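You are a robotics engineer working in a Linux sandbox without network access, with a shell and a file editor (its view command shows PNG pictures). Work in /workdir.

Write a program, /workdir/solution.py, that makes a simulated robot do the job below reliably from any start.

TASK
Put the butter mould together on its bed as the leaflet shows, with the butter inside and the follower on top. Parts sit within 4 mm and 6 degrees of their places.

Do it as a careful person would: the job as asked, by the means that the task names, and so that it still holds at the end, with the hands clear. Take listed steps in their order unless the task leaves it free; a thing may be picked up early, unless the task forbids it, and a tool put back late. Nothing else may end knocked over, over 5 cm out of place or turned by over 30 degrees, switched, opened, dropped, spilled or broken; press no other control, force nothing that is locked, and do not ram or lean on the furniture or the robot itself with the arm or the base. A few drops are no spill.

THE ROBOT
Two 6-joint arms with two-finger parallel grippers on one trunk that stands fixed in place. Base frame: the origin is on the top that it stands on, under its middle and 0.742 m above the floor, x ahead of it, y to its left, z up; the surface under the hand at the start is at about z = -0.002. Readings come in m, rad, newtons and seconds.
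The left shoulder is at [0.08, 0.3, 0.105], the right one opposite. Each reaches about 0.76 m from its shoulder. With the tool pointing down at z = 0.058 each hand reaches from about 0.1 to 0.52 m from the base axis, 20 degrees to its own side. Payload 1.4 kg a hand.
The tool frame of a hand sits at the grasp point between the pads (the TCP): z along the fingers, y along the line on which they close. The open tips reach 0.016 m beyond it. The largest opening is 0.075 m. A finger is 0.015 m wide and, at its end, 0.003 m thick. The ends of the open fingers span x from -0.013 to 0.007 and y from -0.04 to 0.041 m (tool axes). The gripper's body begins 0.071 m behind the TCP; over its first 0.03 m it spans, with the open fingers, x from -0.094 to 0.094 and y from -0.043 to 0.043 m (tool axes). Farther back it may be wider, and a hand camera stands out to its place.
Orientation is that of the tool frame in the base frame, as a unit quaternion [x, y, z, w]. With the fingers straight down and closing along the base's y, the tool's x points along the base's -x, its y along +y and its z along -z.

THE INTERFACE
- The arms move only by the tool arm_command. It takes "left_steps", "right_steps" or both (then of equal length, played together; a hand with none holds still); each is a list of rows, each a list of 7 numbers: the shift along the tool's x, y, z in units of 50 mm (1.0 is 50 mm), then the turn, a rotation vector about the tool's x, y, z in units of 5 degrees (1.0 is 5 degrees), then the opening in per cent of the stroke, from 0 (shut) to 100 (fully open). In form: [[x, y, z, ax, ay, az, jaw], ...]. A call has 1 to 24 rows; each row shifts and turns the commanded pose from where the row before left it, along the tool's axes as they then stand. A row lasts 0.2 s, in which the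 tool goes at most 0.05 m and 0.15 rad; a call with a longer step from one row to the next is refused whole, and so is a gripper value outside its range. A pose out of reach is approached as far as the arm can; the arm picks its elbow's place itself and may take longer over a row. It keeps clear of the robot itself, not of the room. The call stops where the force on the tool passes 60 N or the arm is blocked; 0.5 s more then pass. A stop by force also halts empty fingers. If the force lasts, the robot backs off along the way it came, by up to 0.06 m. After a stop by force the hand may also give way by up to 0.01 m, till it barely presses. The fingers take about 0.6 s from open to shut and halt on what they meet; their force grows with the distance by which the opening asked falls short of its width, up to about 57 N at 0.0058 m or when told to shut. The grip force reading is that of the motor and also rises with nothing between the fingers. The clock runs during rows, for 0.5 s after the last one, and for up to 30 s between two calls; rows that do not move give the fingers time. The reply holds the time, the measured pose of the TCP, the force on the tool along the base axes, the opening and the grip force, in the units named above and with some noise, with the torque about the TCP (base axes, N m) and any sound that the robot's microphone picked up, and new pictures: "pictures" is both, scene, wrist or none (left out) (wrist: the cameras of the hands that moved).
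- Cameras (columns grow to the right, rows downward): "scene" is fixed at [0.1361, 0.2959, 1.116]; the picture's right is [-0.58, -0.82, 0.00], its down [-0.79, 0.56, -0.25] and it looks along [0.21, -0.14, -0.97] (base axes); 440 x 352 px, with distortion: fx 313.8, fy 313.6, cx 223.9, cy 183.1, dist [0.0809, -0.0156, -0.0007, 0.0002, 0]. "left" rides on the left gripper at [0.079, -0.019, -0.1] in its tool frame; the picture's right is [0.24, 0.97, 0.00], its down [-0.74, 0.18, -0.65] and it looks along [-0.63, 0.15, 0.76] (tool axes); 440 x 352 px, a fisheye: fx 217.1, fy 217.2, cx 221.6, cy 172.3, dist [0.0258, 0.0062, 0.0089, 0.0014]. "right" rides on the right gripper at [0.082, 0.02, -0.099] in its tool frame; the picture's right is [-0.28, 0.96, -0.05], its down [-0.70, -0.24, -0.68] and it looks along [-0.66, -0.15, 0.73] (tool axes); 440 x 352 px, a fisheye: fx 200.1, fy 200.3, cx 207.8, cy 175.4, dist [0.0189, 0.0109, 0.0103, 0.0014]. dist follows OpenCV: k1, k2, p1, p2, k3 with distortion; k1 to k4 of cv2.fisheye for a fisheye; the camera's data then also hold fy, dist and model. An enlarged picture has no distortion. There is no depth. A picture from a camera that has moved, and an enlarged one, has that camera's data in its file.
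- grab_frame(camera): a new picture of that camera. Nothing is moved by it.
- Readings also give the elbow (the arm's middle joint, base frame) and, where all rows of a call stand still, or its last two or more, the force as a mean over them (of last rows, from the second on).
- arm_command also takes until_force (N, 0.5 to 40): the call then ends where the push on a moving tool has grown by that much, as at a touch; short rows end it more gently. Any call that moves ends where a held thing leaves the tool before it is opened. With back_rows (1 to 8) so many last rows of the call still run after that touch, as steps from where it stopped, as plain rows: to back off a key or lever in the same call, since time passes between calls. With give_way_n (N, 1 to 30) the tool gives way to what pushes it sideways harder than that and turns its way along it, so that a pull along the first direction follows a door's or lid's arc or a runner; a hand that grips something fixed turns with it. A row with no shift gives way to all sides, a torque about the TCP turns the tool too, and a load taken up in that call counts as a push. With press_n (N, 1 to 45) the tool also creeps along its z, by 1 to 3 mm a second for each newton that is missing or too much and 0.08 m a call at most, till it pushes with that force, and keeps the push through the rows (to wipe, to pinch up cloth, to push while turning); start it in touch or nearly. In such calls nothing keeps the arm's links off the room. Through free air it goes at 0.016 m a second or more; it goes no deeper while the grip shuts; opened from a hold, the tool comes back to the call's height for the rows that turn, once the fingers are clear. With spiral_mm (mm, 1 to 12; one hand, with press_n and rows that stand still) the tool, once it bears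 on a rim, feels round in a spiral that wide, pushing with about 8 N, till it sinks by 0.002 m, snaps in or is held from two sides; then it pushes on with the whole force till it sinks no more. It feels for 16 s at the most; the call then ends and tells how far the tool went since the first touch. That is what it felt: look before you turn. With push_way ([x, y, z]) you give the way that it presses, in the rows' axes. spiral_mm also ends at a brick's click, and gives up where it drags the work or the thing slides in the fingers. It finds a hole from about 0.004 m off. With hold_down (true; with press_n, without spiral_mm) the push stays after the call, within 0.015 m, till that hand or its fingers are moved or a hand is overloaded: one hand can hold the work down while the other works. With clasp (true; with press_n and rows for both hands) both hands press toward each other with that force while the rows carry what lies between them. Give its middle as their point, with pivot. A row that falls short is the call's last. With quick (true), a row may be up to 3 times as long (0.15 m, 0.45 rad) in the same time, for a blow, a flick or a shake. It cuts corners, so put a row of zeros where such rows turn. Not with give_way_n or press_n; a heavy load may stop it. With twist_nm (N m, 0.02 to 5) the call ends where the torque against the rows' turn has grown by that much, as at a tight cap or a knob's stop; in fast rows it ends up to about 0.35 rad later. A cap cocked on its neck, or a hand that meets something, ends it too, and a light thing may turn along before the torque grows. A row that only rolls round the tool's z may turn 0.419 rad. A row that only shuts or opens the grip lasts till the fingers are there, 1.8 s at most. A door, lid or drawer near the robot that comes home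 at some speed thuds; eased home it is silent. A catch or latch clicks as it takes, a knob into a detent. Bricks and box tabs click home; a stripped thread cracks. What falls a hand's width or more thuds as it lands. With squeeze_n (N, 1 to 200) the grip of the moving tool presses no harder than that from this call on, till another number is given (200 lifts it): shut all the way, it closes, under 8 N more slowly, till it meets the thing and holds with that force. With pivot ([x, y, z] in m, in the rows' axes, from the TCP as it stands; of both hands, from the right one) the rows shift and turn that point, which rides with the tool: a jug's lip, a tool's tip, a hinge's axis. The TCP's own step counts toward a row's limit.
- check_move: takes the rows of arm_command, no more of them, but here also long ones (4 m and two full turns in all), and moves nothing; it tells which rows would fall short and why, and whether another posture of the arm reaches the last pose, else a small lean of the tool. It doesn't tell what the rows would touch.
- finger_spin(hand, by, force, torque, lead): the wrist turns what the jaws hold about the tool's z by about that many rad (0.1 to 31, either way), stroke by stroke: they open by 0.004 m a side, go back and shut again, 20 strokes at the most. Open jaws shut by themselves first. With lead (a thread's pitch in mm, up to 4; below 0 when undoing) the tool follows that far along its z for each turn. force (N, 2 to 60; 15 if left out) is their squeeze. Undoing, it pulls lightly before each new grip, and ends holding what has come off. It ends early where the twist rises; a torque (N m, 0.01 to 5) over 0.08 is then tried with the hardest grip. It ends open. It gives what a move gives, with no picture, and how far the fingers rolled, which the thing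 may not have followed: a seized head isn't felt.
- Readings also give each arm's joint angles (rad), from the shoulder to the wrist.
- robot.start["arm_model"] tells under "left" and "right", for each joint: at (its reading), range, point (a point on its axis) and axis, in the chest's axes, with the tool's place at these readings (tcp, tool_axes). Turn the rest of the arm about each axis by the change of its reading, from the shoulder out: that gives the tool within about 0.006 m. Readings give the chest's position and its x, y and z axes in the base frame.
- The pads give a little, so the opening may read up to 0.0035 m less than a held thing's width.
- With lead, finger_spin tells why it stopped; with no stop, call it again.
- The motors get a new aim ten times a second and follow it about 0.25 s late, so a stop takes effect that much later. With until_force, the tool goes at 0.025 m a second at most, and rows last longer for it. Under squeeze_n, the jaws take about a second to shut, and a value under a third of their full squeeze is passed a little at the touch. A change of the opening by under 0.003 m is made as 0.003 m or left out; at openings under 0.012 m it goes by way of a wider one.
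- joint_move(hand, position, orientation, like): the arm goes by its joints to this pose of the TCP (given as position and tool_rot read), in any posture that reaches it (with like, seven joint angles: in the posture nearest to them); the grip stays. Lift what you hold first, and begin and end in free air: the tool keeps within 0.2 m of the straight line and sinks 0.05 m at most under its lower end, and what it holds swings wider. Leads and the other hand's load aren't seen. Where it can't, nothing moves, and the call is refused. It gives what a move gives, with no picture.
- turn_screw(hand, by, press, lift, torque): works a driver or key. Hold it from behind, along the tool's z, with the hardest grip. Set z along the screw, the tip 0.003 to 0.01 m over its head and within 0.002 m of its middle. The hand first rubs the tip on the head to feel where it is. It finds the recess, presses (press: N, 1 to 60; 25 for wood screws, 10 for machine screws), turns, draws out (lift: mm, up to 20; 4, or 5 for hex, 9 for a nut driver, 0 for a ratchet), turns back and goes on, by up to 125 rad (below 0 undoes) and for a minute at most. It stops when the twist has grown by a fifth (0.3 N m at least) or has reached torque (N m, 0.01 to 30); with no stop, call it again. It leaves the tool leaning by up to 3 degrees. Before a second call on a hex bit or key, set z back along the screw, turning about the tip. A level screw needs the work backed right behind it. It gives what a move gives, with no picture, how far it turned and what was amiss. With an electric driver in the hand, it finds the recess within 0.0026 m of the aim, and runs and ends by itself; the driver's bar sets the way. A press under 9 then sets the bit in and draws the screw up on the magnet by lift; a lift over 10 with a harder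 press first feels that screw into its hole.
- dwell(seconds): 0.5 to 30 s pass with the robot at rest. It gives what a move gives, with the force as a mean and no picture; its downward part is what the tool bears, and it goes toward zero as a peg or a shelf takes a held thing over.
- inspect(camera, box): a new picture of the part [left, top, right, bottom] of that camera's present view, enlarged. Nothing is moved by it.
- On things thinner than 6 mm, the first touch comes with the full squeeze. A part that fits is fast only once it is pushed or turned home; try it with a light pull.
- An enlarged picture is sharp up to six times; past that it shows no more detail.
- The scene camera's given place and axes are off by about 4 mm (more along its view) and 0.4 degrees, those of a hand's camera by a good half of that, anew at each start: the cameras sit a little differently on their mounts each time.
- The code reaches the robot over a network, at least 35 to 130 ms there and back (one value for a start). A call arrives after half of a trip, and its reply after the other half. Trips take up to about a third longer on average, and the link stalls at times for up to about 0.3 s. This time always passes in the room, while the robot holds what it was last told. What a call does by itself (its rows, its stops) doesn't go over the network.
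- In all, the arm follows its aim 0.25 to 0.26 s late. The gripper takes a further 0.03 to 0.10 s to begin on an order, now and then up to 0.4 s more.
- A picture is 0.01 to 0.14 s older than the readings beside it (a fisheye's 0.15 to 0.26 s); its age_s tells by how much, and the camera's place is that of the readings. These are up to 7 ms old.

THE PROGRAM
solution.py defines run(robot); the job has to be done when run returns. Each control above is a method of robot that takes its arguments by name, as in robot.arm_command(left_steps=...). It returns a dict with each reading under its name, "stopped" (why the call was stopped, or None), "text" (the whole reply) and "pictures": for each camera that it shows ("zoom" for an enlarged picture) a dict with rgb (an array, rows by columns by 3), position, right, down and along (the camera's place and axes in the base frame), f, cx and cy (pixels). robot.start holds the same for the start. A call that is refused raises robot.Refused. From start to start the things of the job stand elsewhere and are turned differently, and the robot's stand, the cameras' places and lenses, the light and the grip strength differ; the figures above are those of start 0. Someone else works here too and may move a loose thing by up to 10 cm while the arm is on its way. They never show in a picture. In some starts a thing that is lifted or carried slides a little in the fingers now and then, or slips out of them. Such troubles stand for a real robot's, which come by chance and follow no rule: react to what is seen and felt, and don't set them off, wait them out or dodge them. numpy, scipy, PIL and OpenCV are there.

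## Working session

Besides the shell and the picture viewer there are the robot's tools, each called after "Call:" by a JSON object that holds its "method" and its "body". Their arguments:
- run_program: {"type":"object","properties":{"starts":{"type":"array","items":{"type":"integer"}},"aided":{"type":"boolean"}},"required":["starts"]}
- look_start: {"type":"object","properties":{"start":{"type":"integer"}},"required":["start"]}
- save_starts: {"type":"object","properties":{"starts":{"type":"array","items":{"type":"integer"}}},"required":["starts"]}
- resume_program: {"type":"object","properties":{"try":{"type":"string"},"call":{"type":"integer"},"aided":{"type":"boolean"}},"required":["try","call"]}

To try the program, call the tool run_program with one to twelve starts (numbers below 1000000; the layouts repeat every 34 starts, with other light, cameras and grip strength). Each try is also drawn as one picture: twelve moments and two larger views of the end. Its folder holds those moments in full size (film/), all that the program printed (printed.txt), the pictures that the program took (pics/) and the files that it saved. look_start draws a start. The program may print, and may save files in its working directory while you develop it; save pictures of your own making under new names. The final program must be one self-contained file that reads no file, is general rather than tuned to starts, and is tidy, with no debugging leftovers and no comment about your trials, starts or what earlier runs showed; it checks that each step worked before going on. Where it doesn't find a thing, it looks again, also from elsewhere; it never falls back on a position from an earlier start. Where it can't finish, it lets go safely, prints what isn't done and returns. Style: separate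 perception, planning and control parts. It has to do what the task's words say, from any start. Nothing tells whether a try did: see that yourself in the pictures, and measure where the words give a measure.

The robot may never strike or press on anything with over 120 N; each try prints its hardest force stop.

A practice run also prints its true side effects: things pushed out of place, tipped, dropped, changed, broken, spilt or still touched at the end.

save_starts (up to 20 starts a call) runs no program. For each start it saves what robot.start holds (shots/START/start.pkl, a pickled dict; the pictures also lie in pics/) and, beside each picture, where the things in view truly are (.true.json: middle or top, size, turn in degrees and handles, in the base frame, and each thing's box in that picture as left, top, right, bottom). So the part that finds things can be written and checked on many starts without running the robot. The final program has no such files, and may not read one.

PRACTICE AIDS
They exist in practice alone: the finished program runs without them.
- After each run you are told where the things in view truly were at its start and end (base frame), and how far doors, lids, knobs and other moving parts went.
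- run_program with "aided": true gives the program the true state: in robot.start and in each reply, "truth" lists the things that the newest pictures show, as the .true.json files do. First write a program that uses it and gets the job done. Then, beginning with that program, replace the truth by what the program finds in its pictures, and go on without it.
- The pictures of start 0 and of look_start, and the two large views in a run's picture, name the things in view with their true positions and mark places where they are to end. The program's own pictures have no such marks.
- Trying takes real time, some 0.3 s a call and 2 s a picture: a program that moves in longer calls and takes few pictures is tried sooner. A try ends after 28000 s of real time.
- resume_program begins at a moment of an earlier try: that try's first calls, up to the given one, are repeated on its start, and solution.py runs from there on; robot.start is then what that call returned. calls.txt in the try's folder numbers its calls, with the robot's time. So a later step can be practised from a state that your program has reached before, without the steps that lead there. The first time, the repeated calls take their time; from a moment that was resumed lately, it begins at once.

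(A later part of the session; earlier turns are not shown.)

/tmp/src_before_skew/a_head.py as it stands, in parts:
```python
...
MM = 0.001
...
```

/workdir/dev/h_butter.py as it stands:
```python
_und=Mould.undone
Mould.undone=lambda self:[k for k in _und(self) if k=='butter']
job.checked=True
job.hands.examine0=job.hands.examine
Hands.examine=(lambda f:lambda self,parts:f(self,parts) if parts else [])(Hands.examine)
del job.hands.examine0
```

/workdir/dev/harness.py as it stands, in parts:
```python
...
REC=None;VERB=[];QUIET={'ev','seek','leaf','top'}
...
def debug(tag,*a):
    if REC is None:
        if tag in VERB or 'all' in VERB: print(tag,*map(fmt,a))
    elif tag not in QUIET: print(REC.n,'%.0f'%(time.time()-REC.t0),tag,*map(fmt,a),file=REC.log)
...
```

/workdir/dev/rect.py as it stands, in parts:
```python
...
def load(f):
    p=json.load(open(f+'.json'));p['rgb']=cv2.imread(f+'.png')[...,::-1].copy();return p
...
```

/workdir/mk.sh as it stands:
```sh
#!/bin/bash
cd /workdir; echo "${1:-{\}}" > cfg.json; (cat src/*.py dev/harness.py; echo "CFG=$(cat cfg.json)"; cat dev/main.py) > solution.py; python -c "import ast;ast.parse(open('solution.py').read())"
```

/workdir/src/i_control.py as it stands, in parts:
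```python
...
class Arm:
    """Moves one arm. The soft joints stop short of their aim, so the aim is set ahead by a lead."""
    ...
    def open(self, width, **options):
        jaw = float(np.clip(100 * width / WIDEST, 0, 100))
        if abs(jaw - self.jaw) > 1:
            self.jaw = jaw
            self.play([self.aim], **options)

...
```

View /tmp/a.png

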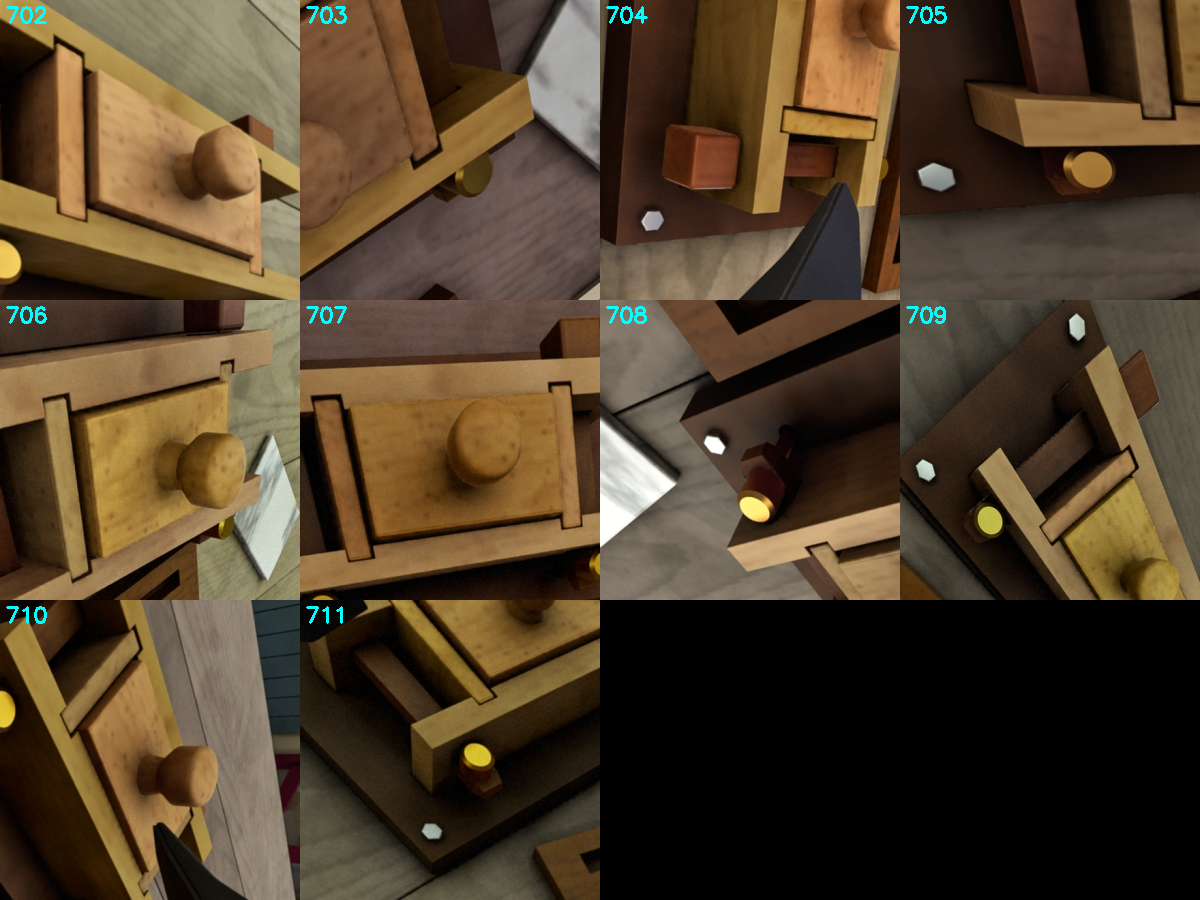

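View /workdir/runs/088_start703/film.png

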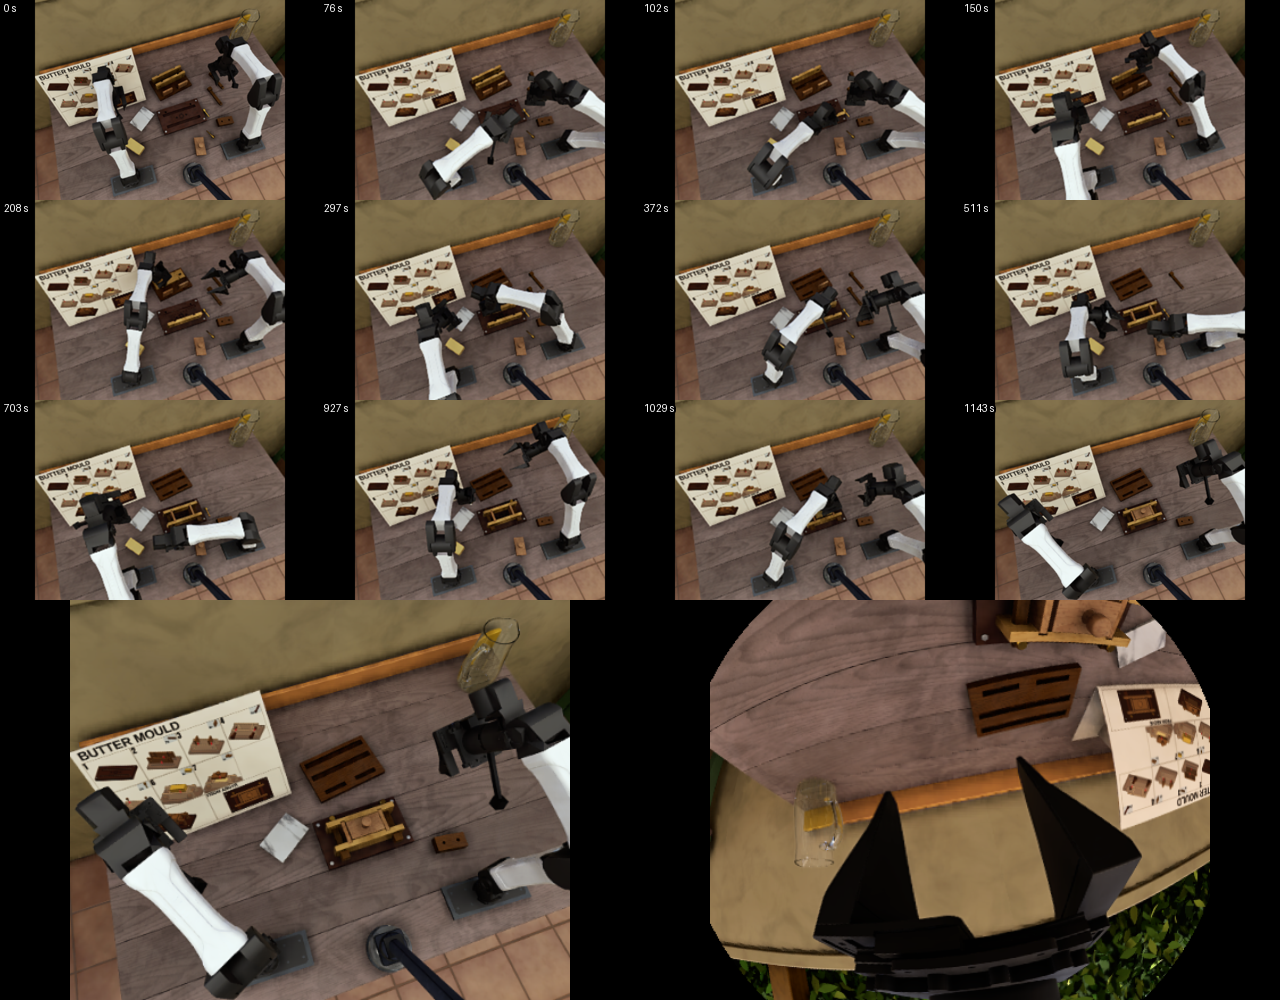

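```bash
cd /workdir && cat dev/seq.py; python - <<'EOF'
import itertools
for s in range(702,712):
    L=[l.split() for l in open('runs/088_start%d/calls.txt'%s)]
    d=[int(l[0]) for l in L if l[-1]=='dwell']
    groups=[]
    for n in d:
        if groups and n-groups[-1][-1]<8: groups[-1].append(n)
        else: groups.append([n])
    print(s,len(L),[(g[0],g[-1],len(g)) for g in groups])
L=[l.split() for l in open('runs/088_start711/calls.txt')]
d=[int(l[0]) for l in L if l[-1]=='dwell']
print(''.join((' [%s]'%l[0] if int(l[0])%20==0 else '')+l[-1][0] for l in L[d[0]-30:d[-1]+70]))
EOF
```

```text
# seq.py RUN from to [pattern] [cols] : montage of the program's own pictures
import sys,glob,cv2,re,numpy as np
sys.path.insert(0,'/workdir');from mont import mont
d='/workdir/runs/%s_start%s/'%tuple(sys.argv[1].split('_'));a,b=map(int,sys.argv[2:4]);pat=(sys.argv[4:] or ['left|right'])[0]
T={int(l.split()[0]):l.split()[1] for l in open(d+'calls.txt') if l.split()[0].isdigit()}
fs=sorted((int(f.split('/')[-1].split('_')[0]),f) for f in glob.glob(d+'pics/*.png') if re.search(pat,f.split('/')[-1]));ims=[]
cols=int((sys.argv[5:] or [5])[0]);w=1500//cols
for n,f in fs:
    if a<=n<=b:
        im=cv2.resize(cv2.imread(f)[...,::-1],(w,w*4//5),interpolation=cv2.INTER_AREA).copy();cv2.putText(im,'%s %s'%(f.split('/')[-1][:-4],T.get(n)),(4,16),0,.55,(255,0,255),2);ims.append(im)
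print(len(ims));mont(ims[:30],cols,(sys.argv[6:] or ['/tmp/a.png'])[0])
702 974 [(691, 722, 20), (772, 837, 40)]
703 1046 [(874, 905, 20)]
704 1008 [(743, 859, 70)]
705 905 [(707, 772, 40)]
706 938 [(721, 752, 20)]
707 1147 [(876, 907, 20), (958, 1006, 30)]
708 901 [(686, 768, 50)]
709 1045 [(827, 909, 50)]
710 1203 [(960, 1008, 30)]
711 1404 [(751, 799, 30), (859, 1026, 100), (1080, 1247, 100)]
iiaagiiaaagiiiagaa [740]giiaaagiiaaddadadada [760]daddddaaddadadadadad [780]dddaaddadadadadadddd [800]aaagiiaaaaaaaaaagiii [820]iiiiiigiiiiiigiiiiii [840]iiiaagagiiiaagiiiaad [860]dadadadadaddddaaddad [880]adadadaddddaaddadada [900]dadaddddaaddadadadad [920]addddaaddadadadadadd [940]ddaaddadadadadadddda [960]addadadadadaddddaadd [980]adadadadaddddaaddada [1000]dadadaddddaaddadadad [1020]adaddddaaaaaaaaaaagi [1040]iiiiiigiiiiiiiiigiii [1060]iiaagagiiiaaaagiiiaa [1080]ddadadadadaddddaadda [1100]dadadadaddddaaddadad [1120]adadaddddaaddadadada [1140]daddddaaddadadadadad [1160]dddaaddadadadadadddd [1180]aaddadadadadaddddaad [1200]dadadadadaddddaaddad [1220]adadadaddddaaddadada [1240]dadaddddaaaagiiiagii [1260]iaagiiiaaaaaaagiiiag [1280]iiiaaagiiiaaaaaagiii [1300]aagiiiagiiaaaagiia
```

```bash
cd /workdir && ls runs/088_start711/pics/*.png | sed 's/.*\///;s/.png//' | sort -n | awk -F_ '$1>=735 && $1<=1290' | tr '\n' ' '; python dev/seq.py 088_711 740 1290 'left' 4
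```

```text
735_zoom 736_zoom 741_left 742_zoom 743_zoom 745_right 748_left 749_zoom 750_zoom 754_left 755_zoom 756_zoom 764_left 765_zoom 766_zoom 770_left 771_zoom 772_zoom 776_left 777_zoom 778_zoom 779_zoom 781_right 784_left 785_zoom 786_zoom 790_left 791_zoom 792_zoom 849_left 850_zoom 851_zoom 862_scene 863_zoom 864_zoom 865_zoom 866_zoom 867_zoom 868_zoom 869_zoom 870_zoom 871_zoom 872_left 873_zoom 874_zoom 875_zoom 876_zoom 877_zoom 878_zoom 879_right 880_zoom 881_zoom 882_zoom 883_zoom 884_zoom 885_zoom 886_zoom 887_zoom 888_zoom 891_right 893_left 894_zoom 895_zoom 896_zoom 899_left 900_zoom 901_zoom 902_zoom 1088_scene 1089_zoom 1090_zoom 1091_zoom 1092_zoom 1093_zoom 1094_zoom 1095_zoom 1096_left 1097_zoom 1098_zoom 1099_zoom 1100_zoom 1101_zoom 1102_zoom 1103_zoom 1104_zoom 1105_zoom 1106_right 1107_zoom 1108_zoom 1109_zoom 1110_zoom 1111_zoom 1114_right 1116_left 1117_zoom 1118_zoom 1119_zoom 1124_left 1125_zoom 1126_zoom 1127_zoom 15
```

View /tmp/a.png

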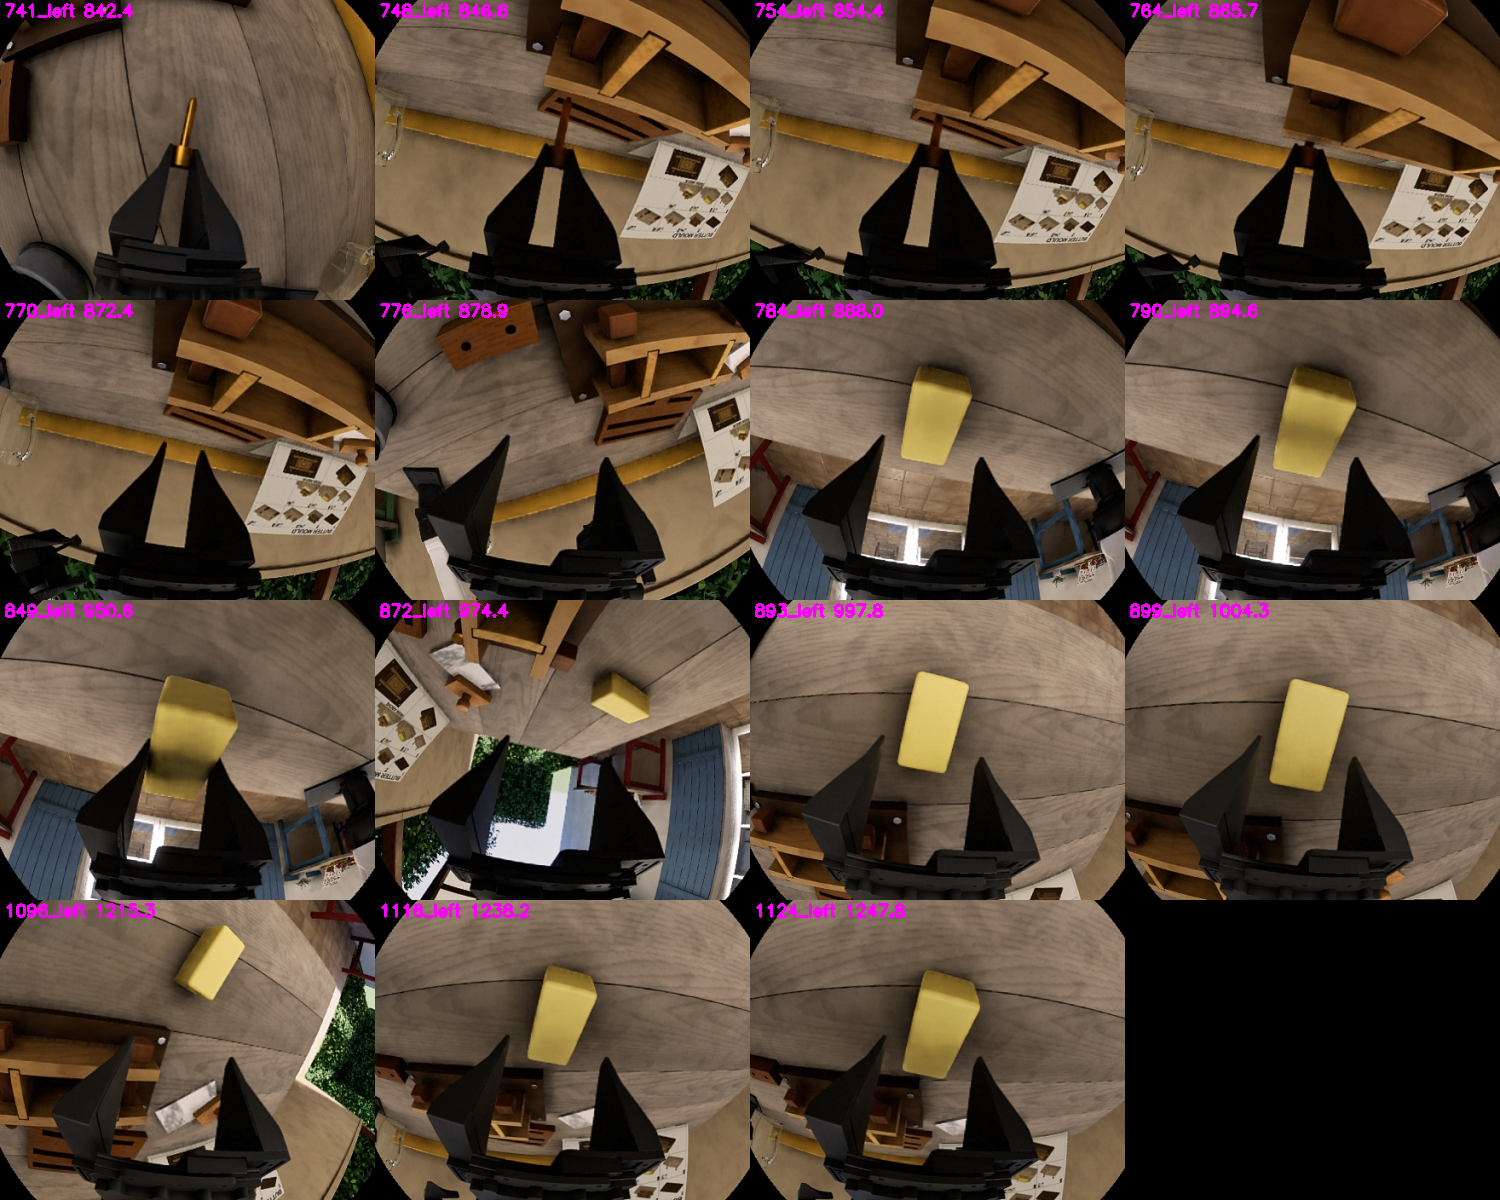

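```bash
cd /workdir; for f in runs/07[5-9]*/log.txt runs/08*/log.txt; do if grep -q " pinch " $f; then echo "== $f"; grep -h -A1 " pinch " $f | grep " pinch \| shut " | awk '{ if ($3=="pinch") printf "(w%s d%s o%s F%s) ", $4,$5,$6,$7; else print "SHUT",$4,$5}'; fi; done | cut -c1-420 | tail -120
```

```text
== runs/080_start634/log.txt
(w50.97 d1.49 o51.80 F0.05) (w51.82 d3.13 o49.20 F3.17) (w50.75 d3.47 o48.50 F5.75) SHUT 48.50 5.60
== runs/080_start638/log.txt
(w56.01 d1.29 o55.00 F1.80) (w55.90 d2.72 o53.70 F3.98) (w55.56 d2.76 o53.50 F4.35) (w55.50 d2.98 o53.50 F5.03) SHUT 53.50 4.60
== runs/085_start668/log.txt
(w50.78 d1.90 o51.40 F0.00) (w51.40 d2.92 o49.10 F3.47) (w50.76 d2.64 o48.90 F4.22) (w50.85 d2.93 o48.70 F4.45) (w50.74 d2.98 o48.70 F5.28) SHUT 48.70 5.00
(w50.78 d2.10 o49.10 F3.15) (w50.64 d3.40 o48.30 F5.72) SHUT 48.30 5.70
== runs/085_start676/log.txt
(w55.86 d1.54 o54.70 F2.10) (w55.75 d2.95 o53.60 F4.62) (w55.71 d3.03 o53.52 F4.72) (w55.66 d3.12 o53.50 F4.88) (w55.67 d3.17 o53.50 F5.12) SHUT 53.50 5.80
(w55.86 d1.94 o54.40 F1.62) (w55.21 d2.89 o53.10 F4.53) (w55.17 d3.01 o52.90 F4.50) (w54.96 d2.96 o52.90 F5.15) (w55.13 d3.21 o52.85 F4.60) (w54.95 d3.07 o52.75 F5.22) (w55.00 d3.20 o52.70 F5.12) (w54.93 d3.13 o52.70 F5.25) (w54.96 d3.16 o52.70 F5.25) (w54.96 d3.16 o52.70 F5.40) == runs/087_start670/log.txt
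(w50.72 d1.60 o49.20 F0.40) (w49.40 d3.18 o47.20 F5.45) SHUT 47.20 5.10
```

```bash
cd /workdir && ls runs | sed 's/_.*//' | uniq -c | awk '{printf "%s:%s ", $2,$1}'; echo; ls *.md *.txt 2>/dev/null; for h in h_sq h_deep h_lift h_pos h_two h_pre; do echo "--- $h"; head -c 1500 dev/$h.py; done; tail -n 22 runs/079_start366/solution.py | head -3; grep -h "^CFG" runs/0[4-7]*/solution.py | sort | uniq -c | sort -k3 | cut -c1-150
```

```text
003:1 004:1 005:1 007:2 008:1 009:2 010:12 011:2 012:1 013:1 014:1 017:3 018:9 019:2 020:3 021:3 022:2 023:1 024:1 025:3 026:11 027:8 028:9 029:1 030:9 031:4 032:3 033:3 034:3 035:3 036:3 037:3 038:1 039:3 040:1 041:1 042:3 043:4 044:3 045:3 046:9 047:1 048:1 049:1 050:1 051:1 052:9 053:2 054:3 055:2 056:3 057:2 058:3 059:3 060:3 061:3 062:1 063:3 065:9 066:9 067:9 068:9 069:10 070:1 071:1 072:1 073:10 074:10 075:1 077:3 078:2 079:2 080:2 081:1 082:1 083:10 084:1 085:2 087:1 088:10 
final_069.py.txt
final_083.py.txt
final_088.py.txt
--- h_sq
H=job.hands;S=job.scene
while not S.of_kind('butter'): H.explore()
p=S.of_kind('butter')[0];leg=job.planner.carry(p,job.mould.ways_in(p));arm=H.arms[leg.limb];w=leg.width/MM;h=leg.limb.hand
class Done(Exception): pass
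op=lambda: leg.limb.stance.opening/MM
F=lambda: REC.last[h+'_finger_force']
def go(x,n=2,**k):
    arm.jaw=float(min(100,100*x*MM/WIDEST))
    try: arm.play([arm.aim]*n,**k)
    except Trouble: o.append('L')
def trial(sq):
    global w,o
    j0=arm.jaw;T=leg.limb.tool;o=[]
    for k in range(22):
        o.append('|');go(w+13,1,squeeze_n=200)
        U=T@shift(y=.0012*(-1)**k)@turn(z=1.5*DEG*(-1)**(k//2));arm.glide(U)
        for d in (1.0,1.9,1.9,1.9,1.9):
            go(w-d+9,2,squeeze_n=200);p=w+9-op()
            go(0,7,squeeze_n=2)
            if op()>w+1: o.append('again');go(0,4)
            o.append('%.0f>%.0f/%.0f'%(10*p,10*(w-op()),F()))
            W=op()+np.interp(F(),(0,2.8,4.6,8.7,20),(0,1.4,2.2,3.1,4))
            if W<w-1.2:
                if F()<.7: go(0,10);W=op()+np.interp(F(),(0,2.8,4.6,8.7,20),(0,1.4,2.2,3.1,4))
                o.append('DENT%.1f'%(w-W));w=W
    debug('SQ',*o)
    go(75)
    raise Done
arm.shut=trial
try:
    while not H.grasp(leg): leg=job.planner.carry(p,job.mould.ways_in(p))
except Done: pass
--- h_deep
H=job.hands;S=job.scene
while not S.of_kind('butter'): H.explore()
p=S.of_kind('butter')[0];w=53*S.kit.scale
def plan():
    ways=[g for g in grips(S.kit,'butter',job.planner.figure) if g[0][2,2]<-.98 and g[2]==0]
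    return Router(S,p,ways).best(job.mould.way_out(p),[from_above(p.world)])
leg=plan();arm=H.arms[leg.limb];h=leg.limb.hand
class Done(Exception): pass
op=lambda: leg.limb.stance.opening/MM
F=lambda: REC.last[h+'_finger_force']
D=[]
def go(x,n=2,**k):
    arm.jaw=float(min(100,100*x*MM/WIDEST))
    try: arm.play([arm.aim]*n,**k)
    except Trouble: return 1
    return 0
def trial(*a):
    T=leg.limb.tool;now=(46*S.kit.mm-leg.grip[2,3])/MM+16;last=w-2;rnd=np.random.default_rng(0)
    for k in range(cfg['n']):
        for ov in cfg['ov']:
            go(last+13,1,squeeze_n=200);arm.glide(T@shift(z=(ov-now)*MM),1.5*MM)
            for j in range(6):
                go(last+7+rnd.random()*3,2,squeeze_n=200);s=op()
                L=go(0,7,squeeze_n=cfg['sq']);a=op(),F();go(0,1);b=F();go(0,1)
                D.append((ov,j,w-s,w-a[0],a[1],w-op(),(b+F())/2,L));last=op()
        if last<w-25: break
    go(75);json.dump(D,open('deep.json','w'))
    raise Done
arm.pinch=trial
try:
    while not H.grasp(leg): leg=plan()
except Done: pass
--- h_lift
H=job.hands;S=job.scene
while not S.of_kind('butter'): H.explore()
p=S.of_kind('butter')[0]
def plan(k):
    ways=[g for g in grips(S.kit,'butter',job.planner.figure,1) if g[0][2,2]<-.7]
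    best=Router(S,p,ways).best(job.mould.way_out(p),[from_above(p.world)])
    if k>=cfg['n']//2:
        ways=[g for g in ways if abs(np.arccos(np.abs(g[0][:3,1]).max())/DEG-(10,19)[k%2])<2]
        best=Router(S,p,ways).best(job.mould.way_out(p),[from_above(p.world)]) or best
    return best
home=p.world
for k in range(cfg['n']):
    H.butter_slips=cfg['v'][k*len(cfg['v'])//cfg['n']]
    try:
        leg=plan(k)
        while not H.grasp(leg): leg=plan(k)
    except Trouble as e: debug('LIFT grasp',str(e)[:40])
    limb=leg.limb;arm=H.arms[limb];h=limb.hand
    op=lambda: REC.last[h+'_grip_width']/MM
    F=lambda: REC.last[h+'_finger_force']
    o=['skew',int(np.arccos(np.abs(leg.grip[:3,1]).max())/DEG+.5),'lack',H.butter_lack/MM,op(),F()]
    z0=REC.last[h+'_wrist_force'][2];T=limb.tool;limb.take(p);g0=p.local.copy()
    try:
        arm.glide(shift(z=.018)@T);o+=['up',op(),F(),'fz',REC.last[h+'_wrist_force'][2]-z0]
        arm.play([arm.aim]*20);o+=['wait',op(),F()]
        H.locate(p,limb);sl=md(twist_between(inverse(g0),inverse(p.local)));o+=['slide',sl[2],sl[4]]
        arm.glide(shift(z=.001)@home@inverse(p.local) if np.abs(leg.grip[:3,1]).max()>.995 else shift(*(home-T@p.local)[:2,3],max(-sl[2],0)*MM+.004)@T)
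    except Trouble as e: o+=['LEFT',str(e)[:20]]
    debug('LIFT',*o)
    l--- h_pos
H=job.hands;S=job.scene
while not S.of_kind('butter'): H.explore()
p=S.of_kind('butter')[0];w=53*S.kit.scale
plan=lambda: job.planner.carry(p,job.mould.ways_in(p))
leg=plan();arm=H.arms[leg.limb];h=leg.limb.hand
debug('LEG',h,leg.cost,leg.grip,leg.width/MM,w,np.arccos(np.abs(leg.grip[:3,1]).max())/DEG)
class Done(Exception): pass
D=[]
def trial(*a):
    rnd=np.random.default_rng(0);W=w
    def cmd(xs,m=1,**k):
        r=REC.arm_command(**{h+'_steps':[[0,0,0,0,0,0,float(min(100,100*x/75))] for x in xs]},**k)
        q=[REC.dwell(seconds=.5) for _ in range(m)] or [r]
        return [np.mean([a[h+'_grip_width'] for a in q])/MM,np.mean([a[h+'_finger_force'] for a in q]),int(bool(r['stopped']))]
    for k in range(cfg['n']):
        st=arm.notch((W+4)*MM)/MM;off=.25 if k<cfg['n']*.75 else -.25;goal=st-np.floor(st-W+(cfg['d'] if k else 2))
        b=cmd([goal+off,goal+1.45,goal+1.45],2)
        c=cmd([0]*3,1,squeeze_n=max(b[1]-2.3,1)) if k%2 and b[1]>3 else [0,0,0]
        D.append((off,W,goal,b,c))
        W+=.6*np.clip(b[0]+np.interp(b[1],(0,2.8,4.6,8.7,20),(0,1.4,2.1,3.1,4))-W,-3,1)*(b[0]<goal+2)
    cmd([75,75]);json.dump(D,open('deep.json','w'))
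    raise Done
for a in H.arms.values(): a.pinch=trial
try:
    while not H.grasp(leg): leg=plan();h=leg.limb.hand
except Done: pass
--- h_two
H=job.hands;S=job.scene
while not S.of_kind('butter'): H.explore()
p=S.of_kind('butter')[0];w=53*S.kit.scale
plan=lambda: job.planner.carry(p,job.mould.ways_in(p))
leg=plan();arm=H.arms[leg.limb];h=leg.limb.hand
debug('LEG',h,leg.cost,leg.grip,leg.width/MM,w,np.arccos(np.abs(leg.grip[:3,1]).max())/DEG)
class Done(Exception): pass
D=[]
def trial(*a):
    W=w
    def cmd(xs,m=1,**k):
        r=REC.arm_command(**{h+'_steps':[[0,0,0,0,0,0,float(min(100,100*x/75))] for x in xs]},**k)
        q=[REC.dwell(seconds=.5) for _ in range(m)] or [r]
        return [np.mean([a[h+'_grip_width'] for a in q])/MM,np.mean([a[h+'_finger_force'] for a in q]),int(bool(r['stopped']))]
    for k in range(cfg['n']):
        st=arm.notch((W+4)*MM)/MM;off=(1.3,1.1)[k%4//2];goal=st-np.floor(st-W+(cfg['d'] if k else 2))
        a=cmd([goal+3.25]*2,1,squeeze_n=200)
        b=cmd([goal+off]*2,2,squeeze_n=200)
        c=cmd([0]*3,1,squeeze_n=max(b[1]-2.3,1)) if k%2 and b[1]>3 else [0,0,0]
        D.append((off,W,goal,a,b,c))
        W+=.6*np.clip(b[0]+np.interp(b[1],(0,2.8,4.6,8.7,20),(0,1.4,2.1,3.1,4))-W,-3,1)*(b[0]<goal+2)
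    cmd([75,75]);json.dump(D,open('deep.json','w'))
    raise Done
for a in H.arms.values(): a.pinch=trial
try:
    while not H.grasp(leg): leg=plan();h=leg.limb.hand;arm=H.arms[leg.limb]
except Done: pass
--- h_pre
H=job.hands;S=job.scene
while not S.of_kind('butter'): H.explore()
p=S.of_kind('butter')[0];leg=job.planner.carry(p,job.mould.ways_in(p));arm=H.arms[leg.limb];w=leg.width;h=leg.limb.hand
class Done(Exception): pass
def trial(sq):
    job.leg=leg;debug_save('ck',job,S.kit)
    r=REC.check_move(**{h+'_steps':[[0,0,0,0,0,0,90]]});debug('SQ',list(r),r['text'][:300])
    r=REC.grab_frame(camera='scene');debug('SQ',list(r),r['text'][:300])
    r=REC.inspect(camera=h,box=[100,100,200,180]);debug('SQ',list(r),r['text'][:300])
    arm.jaw=0;arm.play([arm.aim],squeeze_n=4);debug('SQ',REC.last['text'].replace('\n',' ; '))
    raise Done
arm.shut=trial
import pickle
Arm.__getstate__=lambda s:{k:v for k,v in s.__dict__.items() if k!='shut'}
try:
    while not H.grasp(leg): leg=job.planner.carry(p,job.mould.ways_in(p))
except Done: pass
    global REC
    cfg=CFG
    REC=robot=Rec(robot)
      2 CFG={"hook":"h_var.py","steps":0,"n":108,"d":3.4,"V":[[7,0,[0.1,1.35,1.35,1.35]],[7,0.6,[0.1,1.35,1.35,1.35]],[30,0.6,[0.1,1.35,1.35,1.35]],[3
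      2 CFG={"hook":"h_var2.py","steps":0,"n":88,"d":3.55,"V":[[6,0,[0.44,1.45,1.45]],[1.6,0,[0.44,1.45,1.45]],[6,0.6,[3.4,1.1,1.45,1.45]],[6,0,[0.35,
      3 CFG={"hook":"h_two.py","steps":0,"n":32,"d":3.55}
     27 CFG={"cap":2400}
```

```bash
cd /workdir; cat dev/h_var2.py; cat dev/var.py; for d in runs/07[5-9]*; do echo $d $(cat $d/printed.txt | head -3) $(ls $d | grep json); done
```

```text
H=job.hands;S=job.scene
while not S.of_kind('butter'): H.explore()
p=S.of_kind('butter')[0];w=53*S.kit.scale
plan=lambda: job.planner.carry(p,job.mould.ways_in(p))
leg=plan();arm=H.arms[leg.limb];h=leg.limb.hand
debug('LEG',h,leg.cost,leg.grip,leg.width/MM,w,np.arccos(np.abs(leg.grip[:3,1]).max())/DEG)
class Done(Exception): pass
D=[]
def trial(*a):
    W=w
    def cmd(xs,m=1,sh=0,**k):
        zs=([-sh,sh,-sh,sh]+[0]*9)
        r=REC.arm_command(**{h+'_steps':[[0,0,z/50,0,0,0,float(min(100,100*x/75))] for x,z in zip(xs,zs)]},**k)
        q=[REC.dwell(seconds=.5) for _ in range(m)]+[r]*(not r['stopped'] or not m)
        return [np.mean([a[h+'_grip_width'] for a in q])/MM,np.mean([a[h+'_finger_force'] for a in q]),int(bool(r['stopped'])),r['time']]
    V=cfg['V']
    for k in range(cfg['n']):
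        far,sh,offs=V[k%len(V)]
        st=cmd([W+far]*2,0,squeeze_n=200)[0]
        for step,doubt in ((3.5,.16),(-3.5,.08),(3.5,.04),(-3.5,.02)):
            st+=step;st+=np.sign(cmd([st]*2,0)[0]-st)*(.5-doubt)
        a=[st];goal=st-np.floor(st-W+(cfg['d'] if k else 2));t=REC.t
        b=cmd([goal+o for o in offs],1,sh,squeeze_n=200);b[3]-=t
        D.append((k%len(V),W,goal,a,b))
        W+=.6*np.clip(b[0]+np.interp(b[1],(0,2.8,4.6,8.7,20),(0,1.4,2.1,3.1,4))-W,-3,1)
    cmd([75,75]);json.dump(D,open('deep.json','w'))
    raise Done
for a in H.arms.values(): a.pinch=trial
try:
    while not H.grasp(leg): leg=plan();h=leg.limb.hand;arm=H.arms[leg.limb]
except Done: pass
import json,sys,glob,numpy as np
for f in sorted(glob.glob('runs/%s*/deep.json'%sys.argv[1])):
    D=json.load(open(f));print(f,len(D),'W',*['%.0f'%d[1] for d in D[::10]])
    for v in sorted({d[0] for d in D}):
        E=[d for d in D if d[0]==v]
        print(' ',v,'t%.1f'%np.median([d[4][3] for d in E]),' '.join('%.1f/%.0f%s'%(b[0]-g-b[1]/5.5,b[1],'S'*b[2]) for o,W,g,a,b in E))
runs/075_start634 845.7 0.0555 0.0 [0.6, 0.1, -0.8] [0.2849, 0.027, 0.063] [(0.0555, 0.0), (0.0555, 0.0), (0.0555, 0.0), (0.0555, 0.1)]
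runs/077_start366 Not in place: side, end, bar, pin, butter, follower. deep.json truth.json
runs/077_start367 Not in place: side, end, bar, pin, butter, follower. deep.json truth.json
runs/077_start634 Not in place: side, end, bar, pin, butter, follower. deep.json truth.json
runs/078_start366 Not in place: side, end, bar, pin, butter, follower. deep.json truth.json
runs/078_start367 Not in place: side, end, bar, pin, butter, follower. deep.json truth.json
runs/079_start366 Not in place: side, end, bar, pin, butter, follower. deep.json truth.json
runs/079_start367 Not in place: side, end, bar, pin, butter, follower. deep.json truth.json
```

```bash
cd /workdir && python - <<'EOF'
import json,glob,numpy as np
for f in sorted(glob.glob('runs/07[89]*/deep.json')):
    D=json.load(open(f));print(f)
    print(' '.join('%.1f:%.1f/%.0f'%(W,W-g,b[1]) for o,W,g,a,b in D))
EOF
cat > dev/h_b2.py <<'EOF'
exec(open('/workdir/dev/h_butter.py').read())
_send=Arm.send
def _s(self,rows,aim,**o):
    try: _send(self,rows,aim,**o)
    finally:
        if self.limb.held or self.jaw==0: debug('G',len(rows),REC.last[self.limb.hand+'_grip_width']/MM,REC.last[self.limb.hand+'_finger_force'],REC.last[self.limb.hand+'_position'][2]/MM)
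Arm.send=_s
EOF
./mk.sh '{"cap":620,"hook":"h_b2.py","until":"butter"}'
```

```text
runs/078_start366/deep.json
56.0:2.0/1 55.9:2.7/5 56.0:2.5/3 55.8:2.8/6 55.6:2.6/4 55.6:2.9/5 55.6:3.3/9 55.5:3.2/10 55.5:3.4/11 55.3:3.2/0 54.4:2.6/0 54.6:2.8/0 54.7:2.9/0 53.0:3.2/1 51.5:2.5/2 50.7:3.4/5 50.4:3.4/0 50.4:3.2/1 50.1:2.7/9 50.1:3.0/8 50.1:3.0/9 50.1:3.1/4 50.1:2.5/4 50.1:2.9/1 50.2:2.8/8 50.2:3.1/9 50.1:3.1/8 50.0:3.0/9 50.0:3.0/2 50.2:3.1/5 50.5:2.9/4 50.3:3.1/5 50.1:3.1/11 50.0:3.2/6 50.0:2.4/0 50.5:2.9/1 50.5:3.3/9 50.2:3.3/11 50.0:2.4/6 49.9:2.5/9 50.0:3.0/0 49.6:2.7/0 50.0:2.8/1 48.8:2.4/2 48.2:3.4/6 48.1:2.5/6 48.0:2.6/0 48.0:3.0/1 48.1:2.9/9 48.1:3.2/9 48.1:3.1/9 48.0:3.0/5 47.9:3.1/2 48.0:2.5/0 48.1:3.1/10 48.1:2.6/0 46.7:3.1/3 46.0:2.9/6 45.9:2.8/0 46.0:2.8/0 45.9:3.3/4 45.7:3.2/9 45.8:3.2/5 45.7:3.3/8 45.7:3.1/2 45.9:2.9/0 45.7:3.1/0 45.0:2.5/2 44.2:2.5/0 44.1:3.0/7 44.0:2.8/1 44.1:3.2/5 44.0:3.2/0 42.9:2.6/1 41.7:2.4/0 40.8:2.6/2 39.9:3.4/5 39.6:3.3/0 39.5:3.2/5 39.5:3.2/10 39.7:3.2/0 38.8:2.7/1 37.7:3.3/0 37.4:3.3/0 36.1:3.0/0 35.7:3.3/4 35.3:3.1/8 35.4:3.0/8 35.4:2.8/4 35.2:3.1/5 35.2:3.3/11 35.3:3.2/8 35.4:3.0/8 35.4:3.0/8 35.4:3.0/4 35.3:3.2/5 35.2:3.3/11 35.3:3.2/0 34.0:2.8/0 32.9:2.7/4 32.7:2.9/0 32.9:3.0/0 33.0:3.3/5 32.8:3.2/12 33.0:3.3/5 32.8:3.3/11 33.0:3.3/0 32.9:3.2/0
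runs/078_start367/deep.json
57.0:1.2/2 57.3:3.1/3 56.9:3.2/8 56.6:3.1/9 56.5:3.0/5 56.5:3.4/5 56.4:3.3/9 56.5:3.0/5 56.5:3.4/8 56.4:3.1/9 56.3:3.2/0 55.1:2.8/0 55.3:3.0/0 53.5:3.2/2 52.5:2.8/3 51.9:2.8/6 51.7:2.6/3 51.7:2.9/5 51.6:3.2/11 51.7:3.3/11 51.7:2.6/8 51.6:2.9/8 51.7:3.0/0 51.6:3.2/0 51.8:3.0/2 50.8:2.8/2 50.5:3.2/6 50.2:2.7/4 49.9:2.8/8 50.5:2.9/0 50.9:2.9/2 50.1:2.9/0 49.1:2.8/0 48.2:2.7/2 47.3:2.6/2 46.7:3.4/0 46.5:3.2/8 46.4:3.1/8 46.3:3.0/5 46.3:2.4/6 46.2:3.3/6 46.2:3.3/5 46.2:3.3/12 46.2:3.3/12 46.3:3.4/0 45.0:2.8/6 44.4:2.6/4 44.3:2.9/0 44.5:3.1/7 44.5:2.7/4 44.4:3.0/9 44.4:3.0/5 44.3:2.9/5 44.3:3.3/0 44.4:3.0/7 44.4:2.6/4 44.3:2.9/10 44.4:3.0/5 44.4:3.0/5 44.4:3.4/5 44.4:3.4/0 43.3:2.7/2 42.5:2.7/0 42.5:3.1/4 42.3:3.3/0 42.2:2.8/4 42.1:3.1/7 42.1:2.7/4 42.0:3.0/10 42.1:3.1/5 42.0:2.4/0 42.3:2.9/4 42.1:3.1/4 41.9:2.9/5 41.9:3.3/0 40.7:2.8/2 39.9:2.4/4 39.7:2.6/4 39.7:3.0/1 38.7:2.8/4 38.5:3.0/4 38.4:3.3/10 38.6:2.5/0 38.6:3.1/0 38.6:3.1/4 38.3:3.2/5 38.4:3.3/10 38.4:3.3/0 37.1:2.7/4 36.9:2.9/0 37.1:3.1/4 36.8:2.8/5 36.9:3.3/5 36.8:3.2/9 37.0:3.0/4 36.8:3.2/0 35.8:2.6/7 35.8:2.6/4 35.5:2.7/5 35.6:3.2/8 35.6:2.8/0 35.8:2.6/4 35.5:2.7/4 35.5:3.1/11 35.8:2.4/3 35.4:2.4/8 35.6:2.4/4 35.4:2.6/5
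runs/079_start366/deep.json
56.0:2.0/3 55.8:3.4/5 55.7:3.4/7 55.5:2.8/4 55.5:3.1/5 55.6:3.3/5 55.5:3.4/7 55.4:2.7/5 55.5:3.1/5 55.5:3.3/6 55.5:3.4/8 55.4:2.7/5 55.5:3.1/5 55.6:3.3/11 55.4:3.4/8 55.5:2.9/8 55.4:2.9/5 55.5:3.2/5 55.5:3.3/7 55.5:2.8/5 55.5:3.1/6 55.6:3.4/6 55.6:3.5/7 55.5:2.9/5 55.5:3.1/5 55.6:3.4/5 55.5:3.4/0 54.4:2.8/1 53.0:3.3/3 52.1:3.0/4 51.7:3.0/0 51.9:3.1/4 51.7:3.2/5 51.6:3.3/5 51.4:3.3/7 51.4:2.6/4 51.4:2.9/5 51.5:3.2/5 51.4:3.2/8 51.4:2.9/5 51.5:3.2/5 51.4:3.2/5 51.4:3.3/8 51.4:2.9/5 51.5:3.2/5 51.5:3.3/5 51.4:3.3/8 51.5:2.9/5 51.6:3.2/5 51.5:3.3/6 51.5:3.4/8 51.4:2.9/5 51.5:3.2/5 51.4:3.2/5 51.4:3.3/7 51.4:2.7/5 51.5:3.0/4 51.4:3.1/5 51.4:3.2/8 51.4:2.8/4 51.4:3.1/5 51.3:3.1/5 51.4:3.2/7 51.3:2.6/4 51.4:2.9/5 51.5:3.2/5 51.4:3.3/8 51.4:2.9/5 51.5:3.2/6 51.5:3.3/5 51.4:3.3/8 51.5:2.9/5 51.6:3.3/5 51.5:3.2/5 51.4:3.3/8 51.4:2.8/5 51.6:3.2/5 51.5:3.3/5 51.4:3.3/8 51.4:2.9/5 51.5:3.2/5 51.4:3.2/5 51.4:3.3/8 51.4:2.8/5 51.5:3.2/6 51.5:3.3/6 51.5:3.3/7 51.4:2.7/5
runs/079_start367/deep.json
57.0:1.0/2 57.4:3.1/3 56.9:3.0/4 56.7:3.0/4 56.7:3.2/5 56.5:3.2/5 56.4:3.1/6 56.4:3.5/6 56.3:3.3/6 56.3:3.2/6 56.4:3.3/0 55.3:2.6/0 53.7:3.0/2 52.9:2.7/3 52.6:2.8/4 52.4:3.0/5 52.4:3.1/5 52.4:3.3/5 52.3:3.2/0 51.1:2.9/2 50.3:2.7/2 49.6:2.6/2 49.5:3.1/0 49.3:2.9/4 49.2:3.1/4 49.2:3.2/5 49.1:3.2/0 47.5:2.9/3 47.0:2.9/4 46.8:3.0/4 46.6:3.0/5 46.6:3.2/6 46.7:3.4/5 46.8:3.5/5 46.7:3.4/0 45.5:3.1/3 44.8:2.9/4 44.6:3.0/5 44.6:3.2/5 44.4:3.1/5 44.4:3.1/6 44.4:3.2/6 44.4:3.2/4 44.4:2.7/4 44.5:3.0/5 44.6:3.2/5 44.4:3.1/4 44.5:3.1/5 44.4:3.1/5 44.3:3.1/6 44.4:3.1/7 44.5:2.7/5 44.6:3.0/5 44.7:3.3/5 44.6:3.3/5 44.5:3.2/5 44.4:3.1/5 44.4:3.2/6 44.4:3.2/5 44.4:3.0/5 44.4:3.1/6 44.4:3.2/6 44.4:3.2/5 44.3:3.0/6 44.4:3.1/5 44.4:3.2/6 44.4:3.2/4 44.2:2.9/6 44.3:3.1/5 44.4:3.2/5 44.4:3.1/5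 44.3:3.0/5 44.4:3.1/6 44.4:3.2/5 44.4:3.2/5 44.4:3.1/5 44.4:3.1/5 44.4:3.2/5 44.4:3.2/8 44.5:2.7/4 44.5:3.0/5 44.6:3.2/5 44.4:3.1/4 44.3:2.9/5 44.3:3.0/6 44.4:3.2/6 44.5:3.3/7 44.5:2.7/4
```

Call:
{"method": "run_program", "body": {"starts": [711,704]}}

```text
start 711: the program ran to its end; ended at 171 s after 152 calls; force stops 0; side effects: none; picture: runs/089_start711/film.png
truly, at the start (base frame, m): long mould side middle [0.508, 0.051, 0.032], turned -154.0 degrees; short mould end middle [0.53, 0.128, 0.028], turned 26.0 degrees; tie bar middle [0.265, 0.024, 0.007], turned -143.0 degrees; brass pin middle [0.427, 0.381, 0.002], turned 102.0 degrees; long mould side middle [0.529, 0.007, 0.032], turned -154.0 degrees; short mould end middle [0.434, 0.082, 0.028], turned 26.0 degrees; tie bar middle [0.14, -0.047, 0.007], turned -125.0 degrees; brass pin middle [0.216, 0.293, 0.002], turned 147.0 degrees; butter pat middle [0.354, 0.496, 0.018], turned -50.0 degrees; knobbed follower middle [0.649, 0.319, 0.029], turned 85.0 degrees; marble slab middle [0.601, 0.277, -0.001], turned -107.0 degrees; buttermilk jug middle [0.171, -0.421, 0.1], turned 46.0 degrees; board holder middle [0.506, 0.056, 0.004], turned -154.0 degrees; pin holder middle [0.172, 0.128, 0.011], turned -146.0 degrees
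truly, at the end (base frame, m): long mould side middle [0.508, 0.051, 0.032], turned -154.0 degrees; short mould end middle [0.53, 0.128, 0.028], turned 26.0 degrees; tie bar middle [0.265, 0.024, 0.007], turned -143.0 degrees; brass pin middle [0.427, 0.381, 0.002], turned 102.0 degrees; long mould side middle [0.529, 0.007, 0.032], turned -154.0 degrees; short mould end middle [0.434, 0.082, 0.028], turned 26.0 degrees; tie bar middle [0.14, -0.047, 0.007], turned -125.0 degrees; brass pin middle [0.216, 0.293, 0.002], turned 147.0 degrees; butter pat middle [0.361, 0.197, 0.039], turned -141.0 degrees; knobbed follower middle [0.649, 0.319, 0.029], turned 85.0 degrees; buttermilk jug middle [0.171, -0.421, 0.1], turned 46.0 degrees; pin holder middle [0.172, 0.128, 0.011], turned -146.0 degrees; marble slab middle [0.601, 0.277, -0.001], turned -107.0 degrees; board holder middle [0.506, 0.056, 0.004], turned -154.0 degrees
The mould is put together.

start 704: the program ran to its end; ended at 161 s after 140 calls; force stops 0; side effects: none; picture: runs/089_start704/film.png
truly, at the start (base frame, m): long mould side middle [0.572, -0.258, 0.035], turned -83.0 degrees; short mould end middle [0.508, -0.214, 0.031], turned 97.0 degrees; tie bar middle [0.184, -0.17, 0.011], turned 97.0 degrees; brass pin middle [0.173, -0.424, 0.006], turned -161.0 degrees; long mould side middle [0.618, -0.252, 0.035], turned -83.0 degrees; short mould end middle [0.521, -0.316, 0.031], turned 97.0 degrees; tie bar middle [0.527, -0.521, 0.011], turned 142.0 degrees; brass pin middle [0.38, -0.422, 0.006], turned 30.0 degrees; butter pat middle [0.381, 0.151, 0.021], turned 60.0 degrees; knobbed follower middle [0.151, -0.056, 0.024], turned -119.0 degrees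; pin holder middle [0.293, -0.434, 0.015], turned -79.0 degrees; butter mould leaflet middle [0.589, 0.181, 0.136], turned -87.0 degrees; marble slab middle [0.365, 0.01, 0.004], turned -96.0 degrees
truly, at the end (base frame, m): long mould side middle [0.572, -0.258, 0.035], turned -83.0 degrees; short mould end middle [0.508, -0.214, 0.031], turned 97.0 degrees; tie bar middle [0.184, -0.17, 0.011], turned 97.0 degrees; brass pin middle [0.173, -0.424, 0.006], turned -161.0 degrees; long mould side middle [0.618, -0.252, 0.035], turned -83.0 degrees; short mould end middle [0.521, -0.316, 0.031], turned 97.0 degrees; tie bar middle [0.527, -0.521, 0.011], turned 142.0 degrees; brass pin middle [0.38, -0.422, 0.006], turned 30.0 degrees; butter pat middle [0.336, -0.214, 0.042], turned 101.0 degrees; knobbed follower middle [0.151, -0.056, 0.024], turned -119.0 degrees; pin holder middle [0.293, -0.434, 0.015], turned -79.0 degrees; board holder middle [0.566, -0.258, 0.008], turned -83.0 degrees; marble slab middle [0.365, 0.01, 0.004], turned -96.0 degrees; butter mould leaflet middle [0.589, 0.181, 0.136], turned -87.0 degrees
The mould is put together.
```

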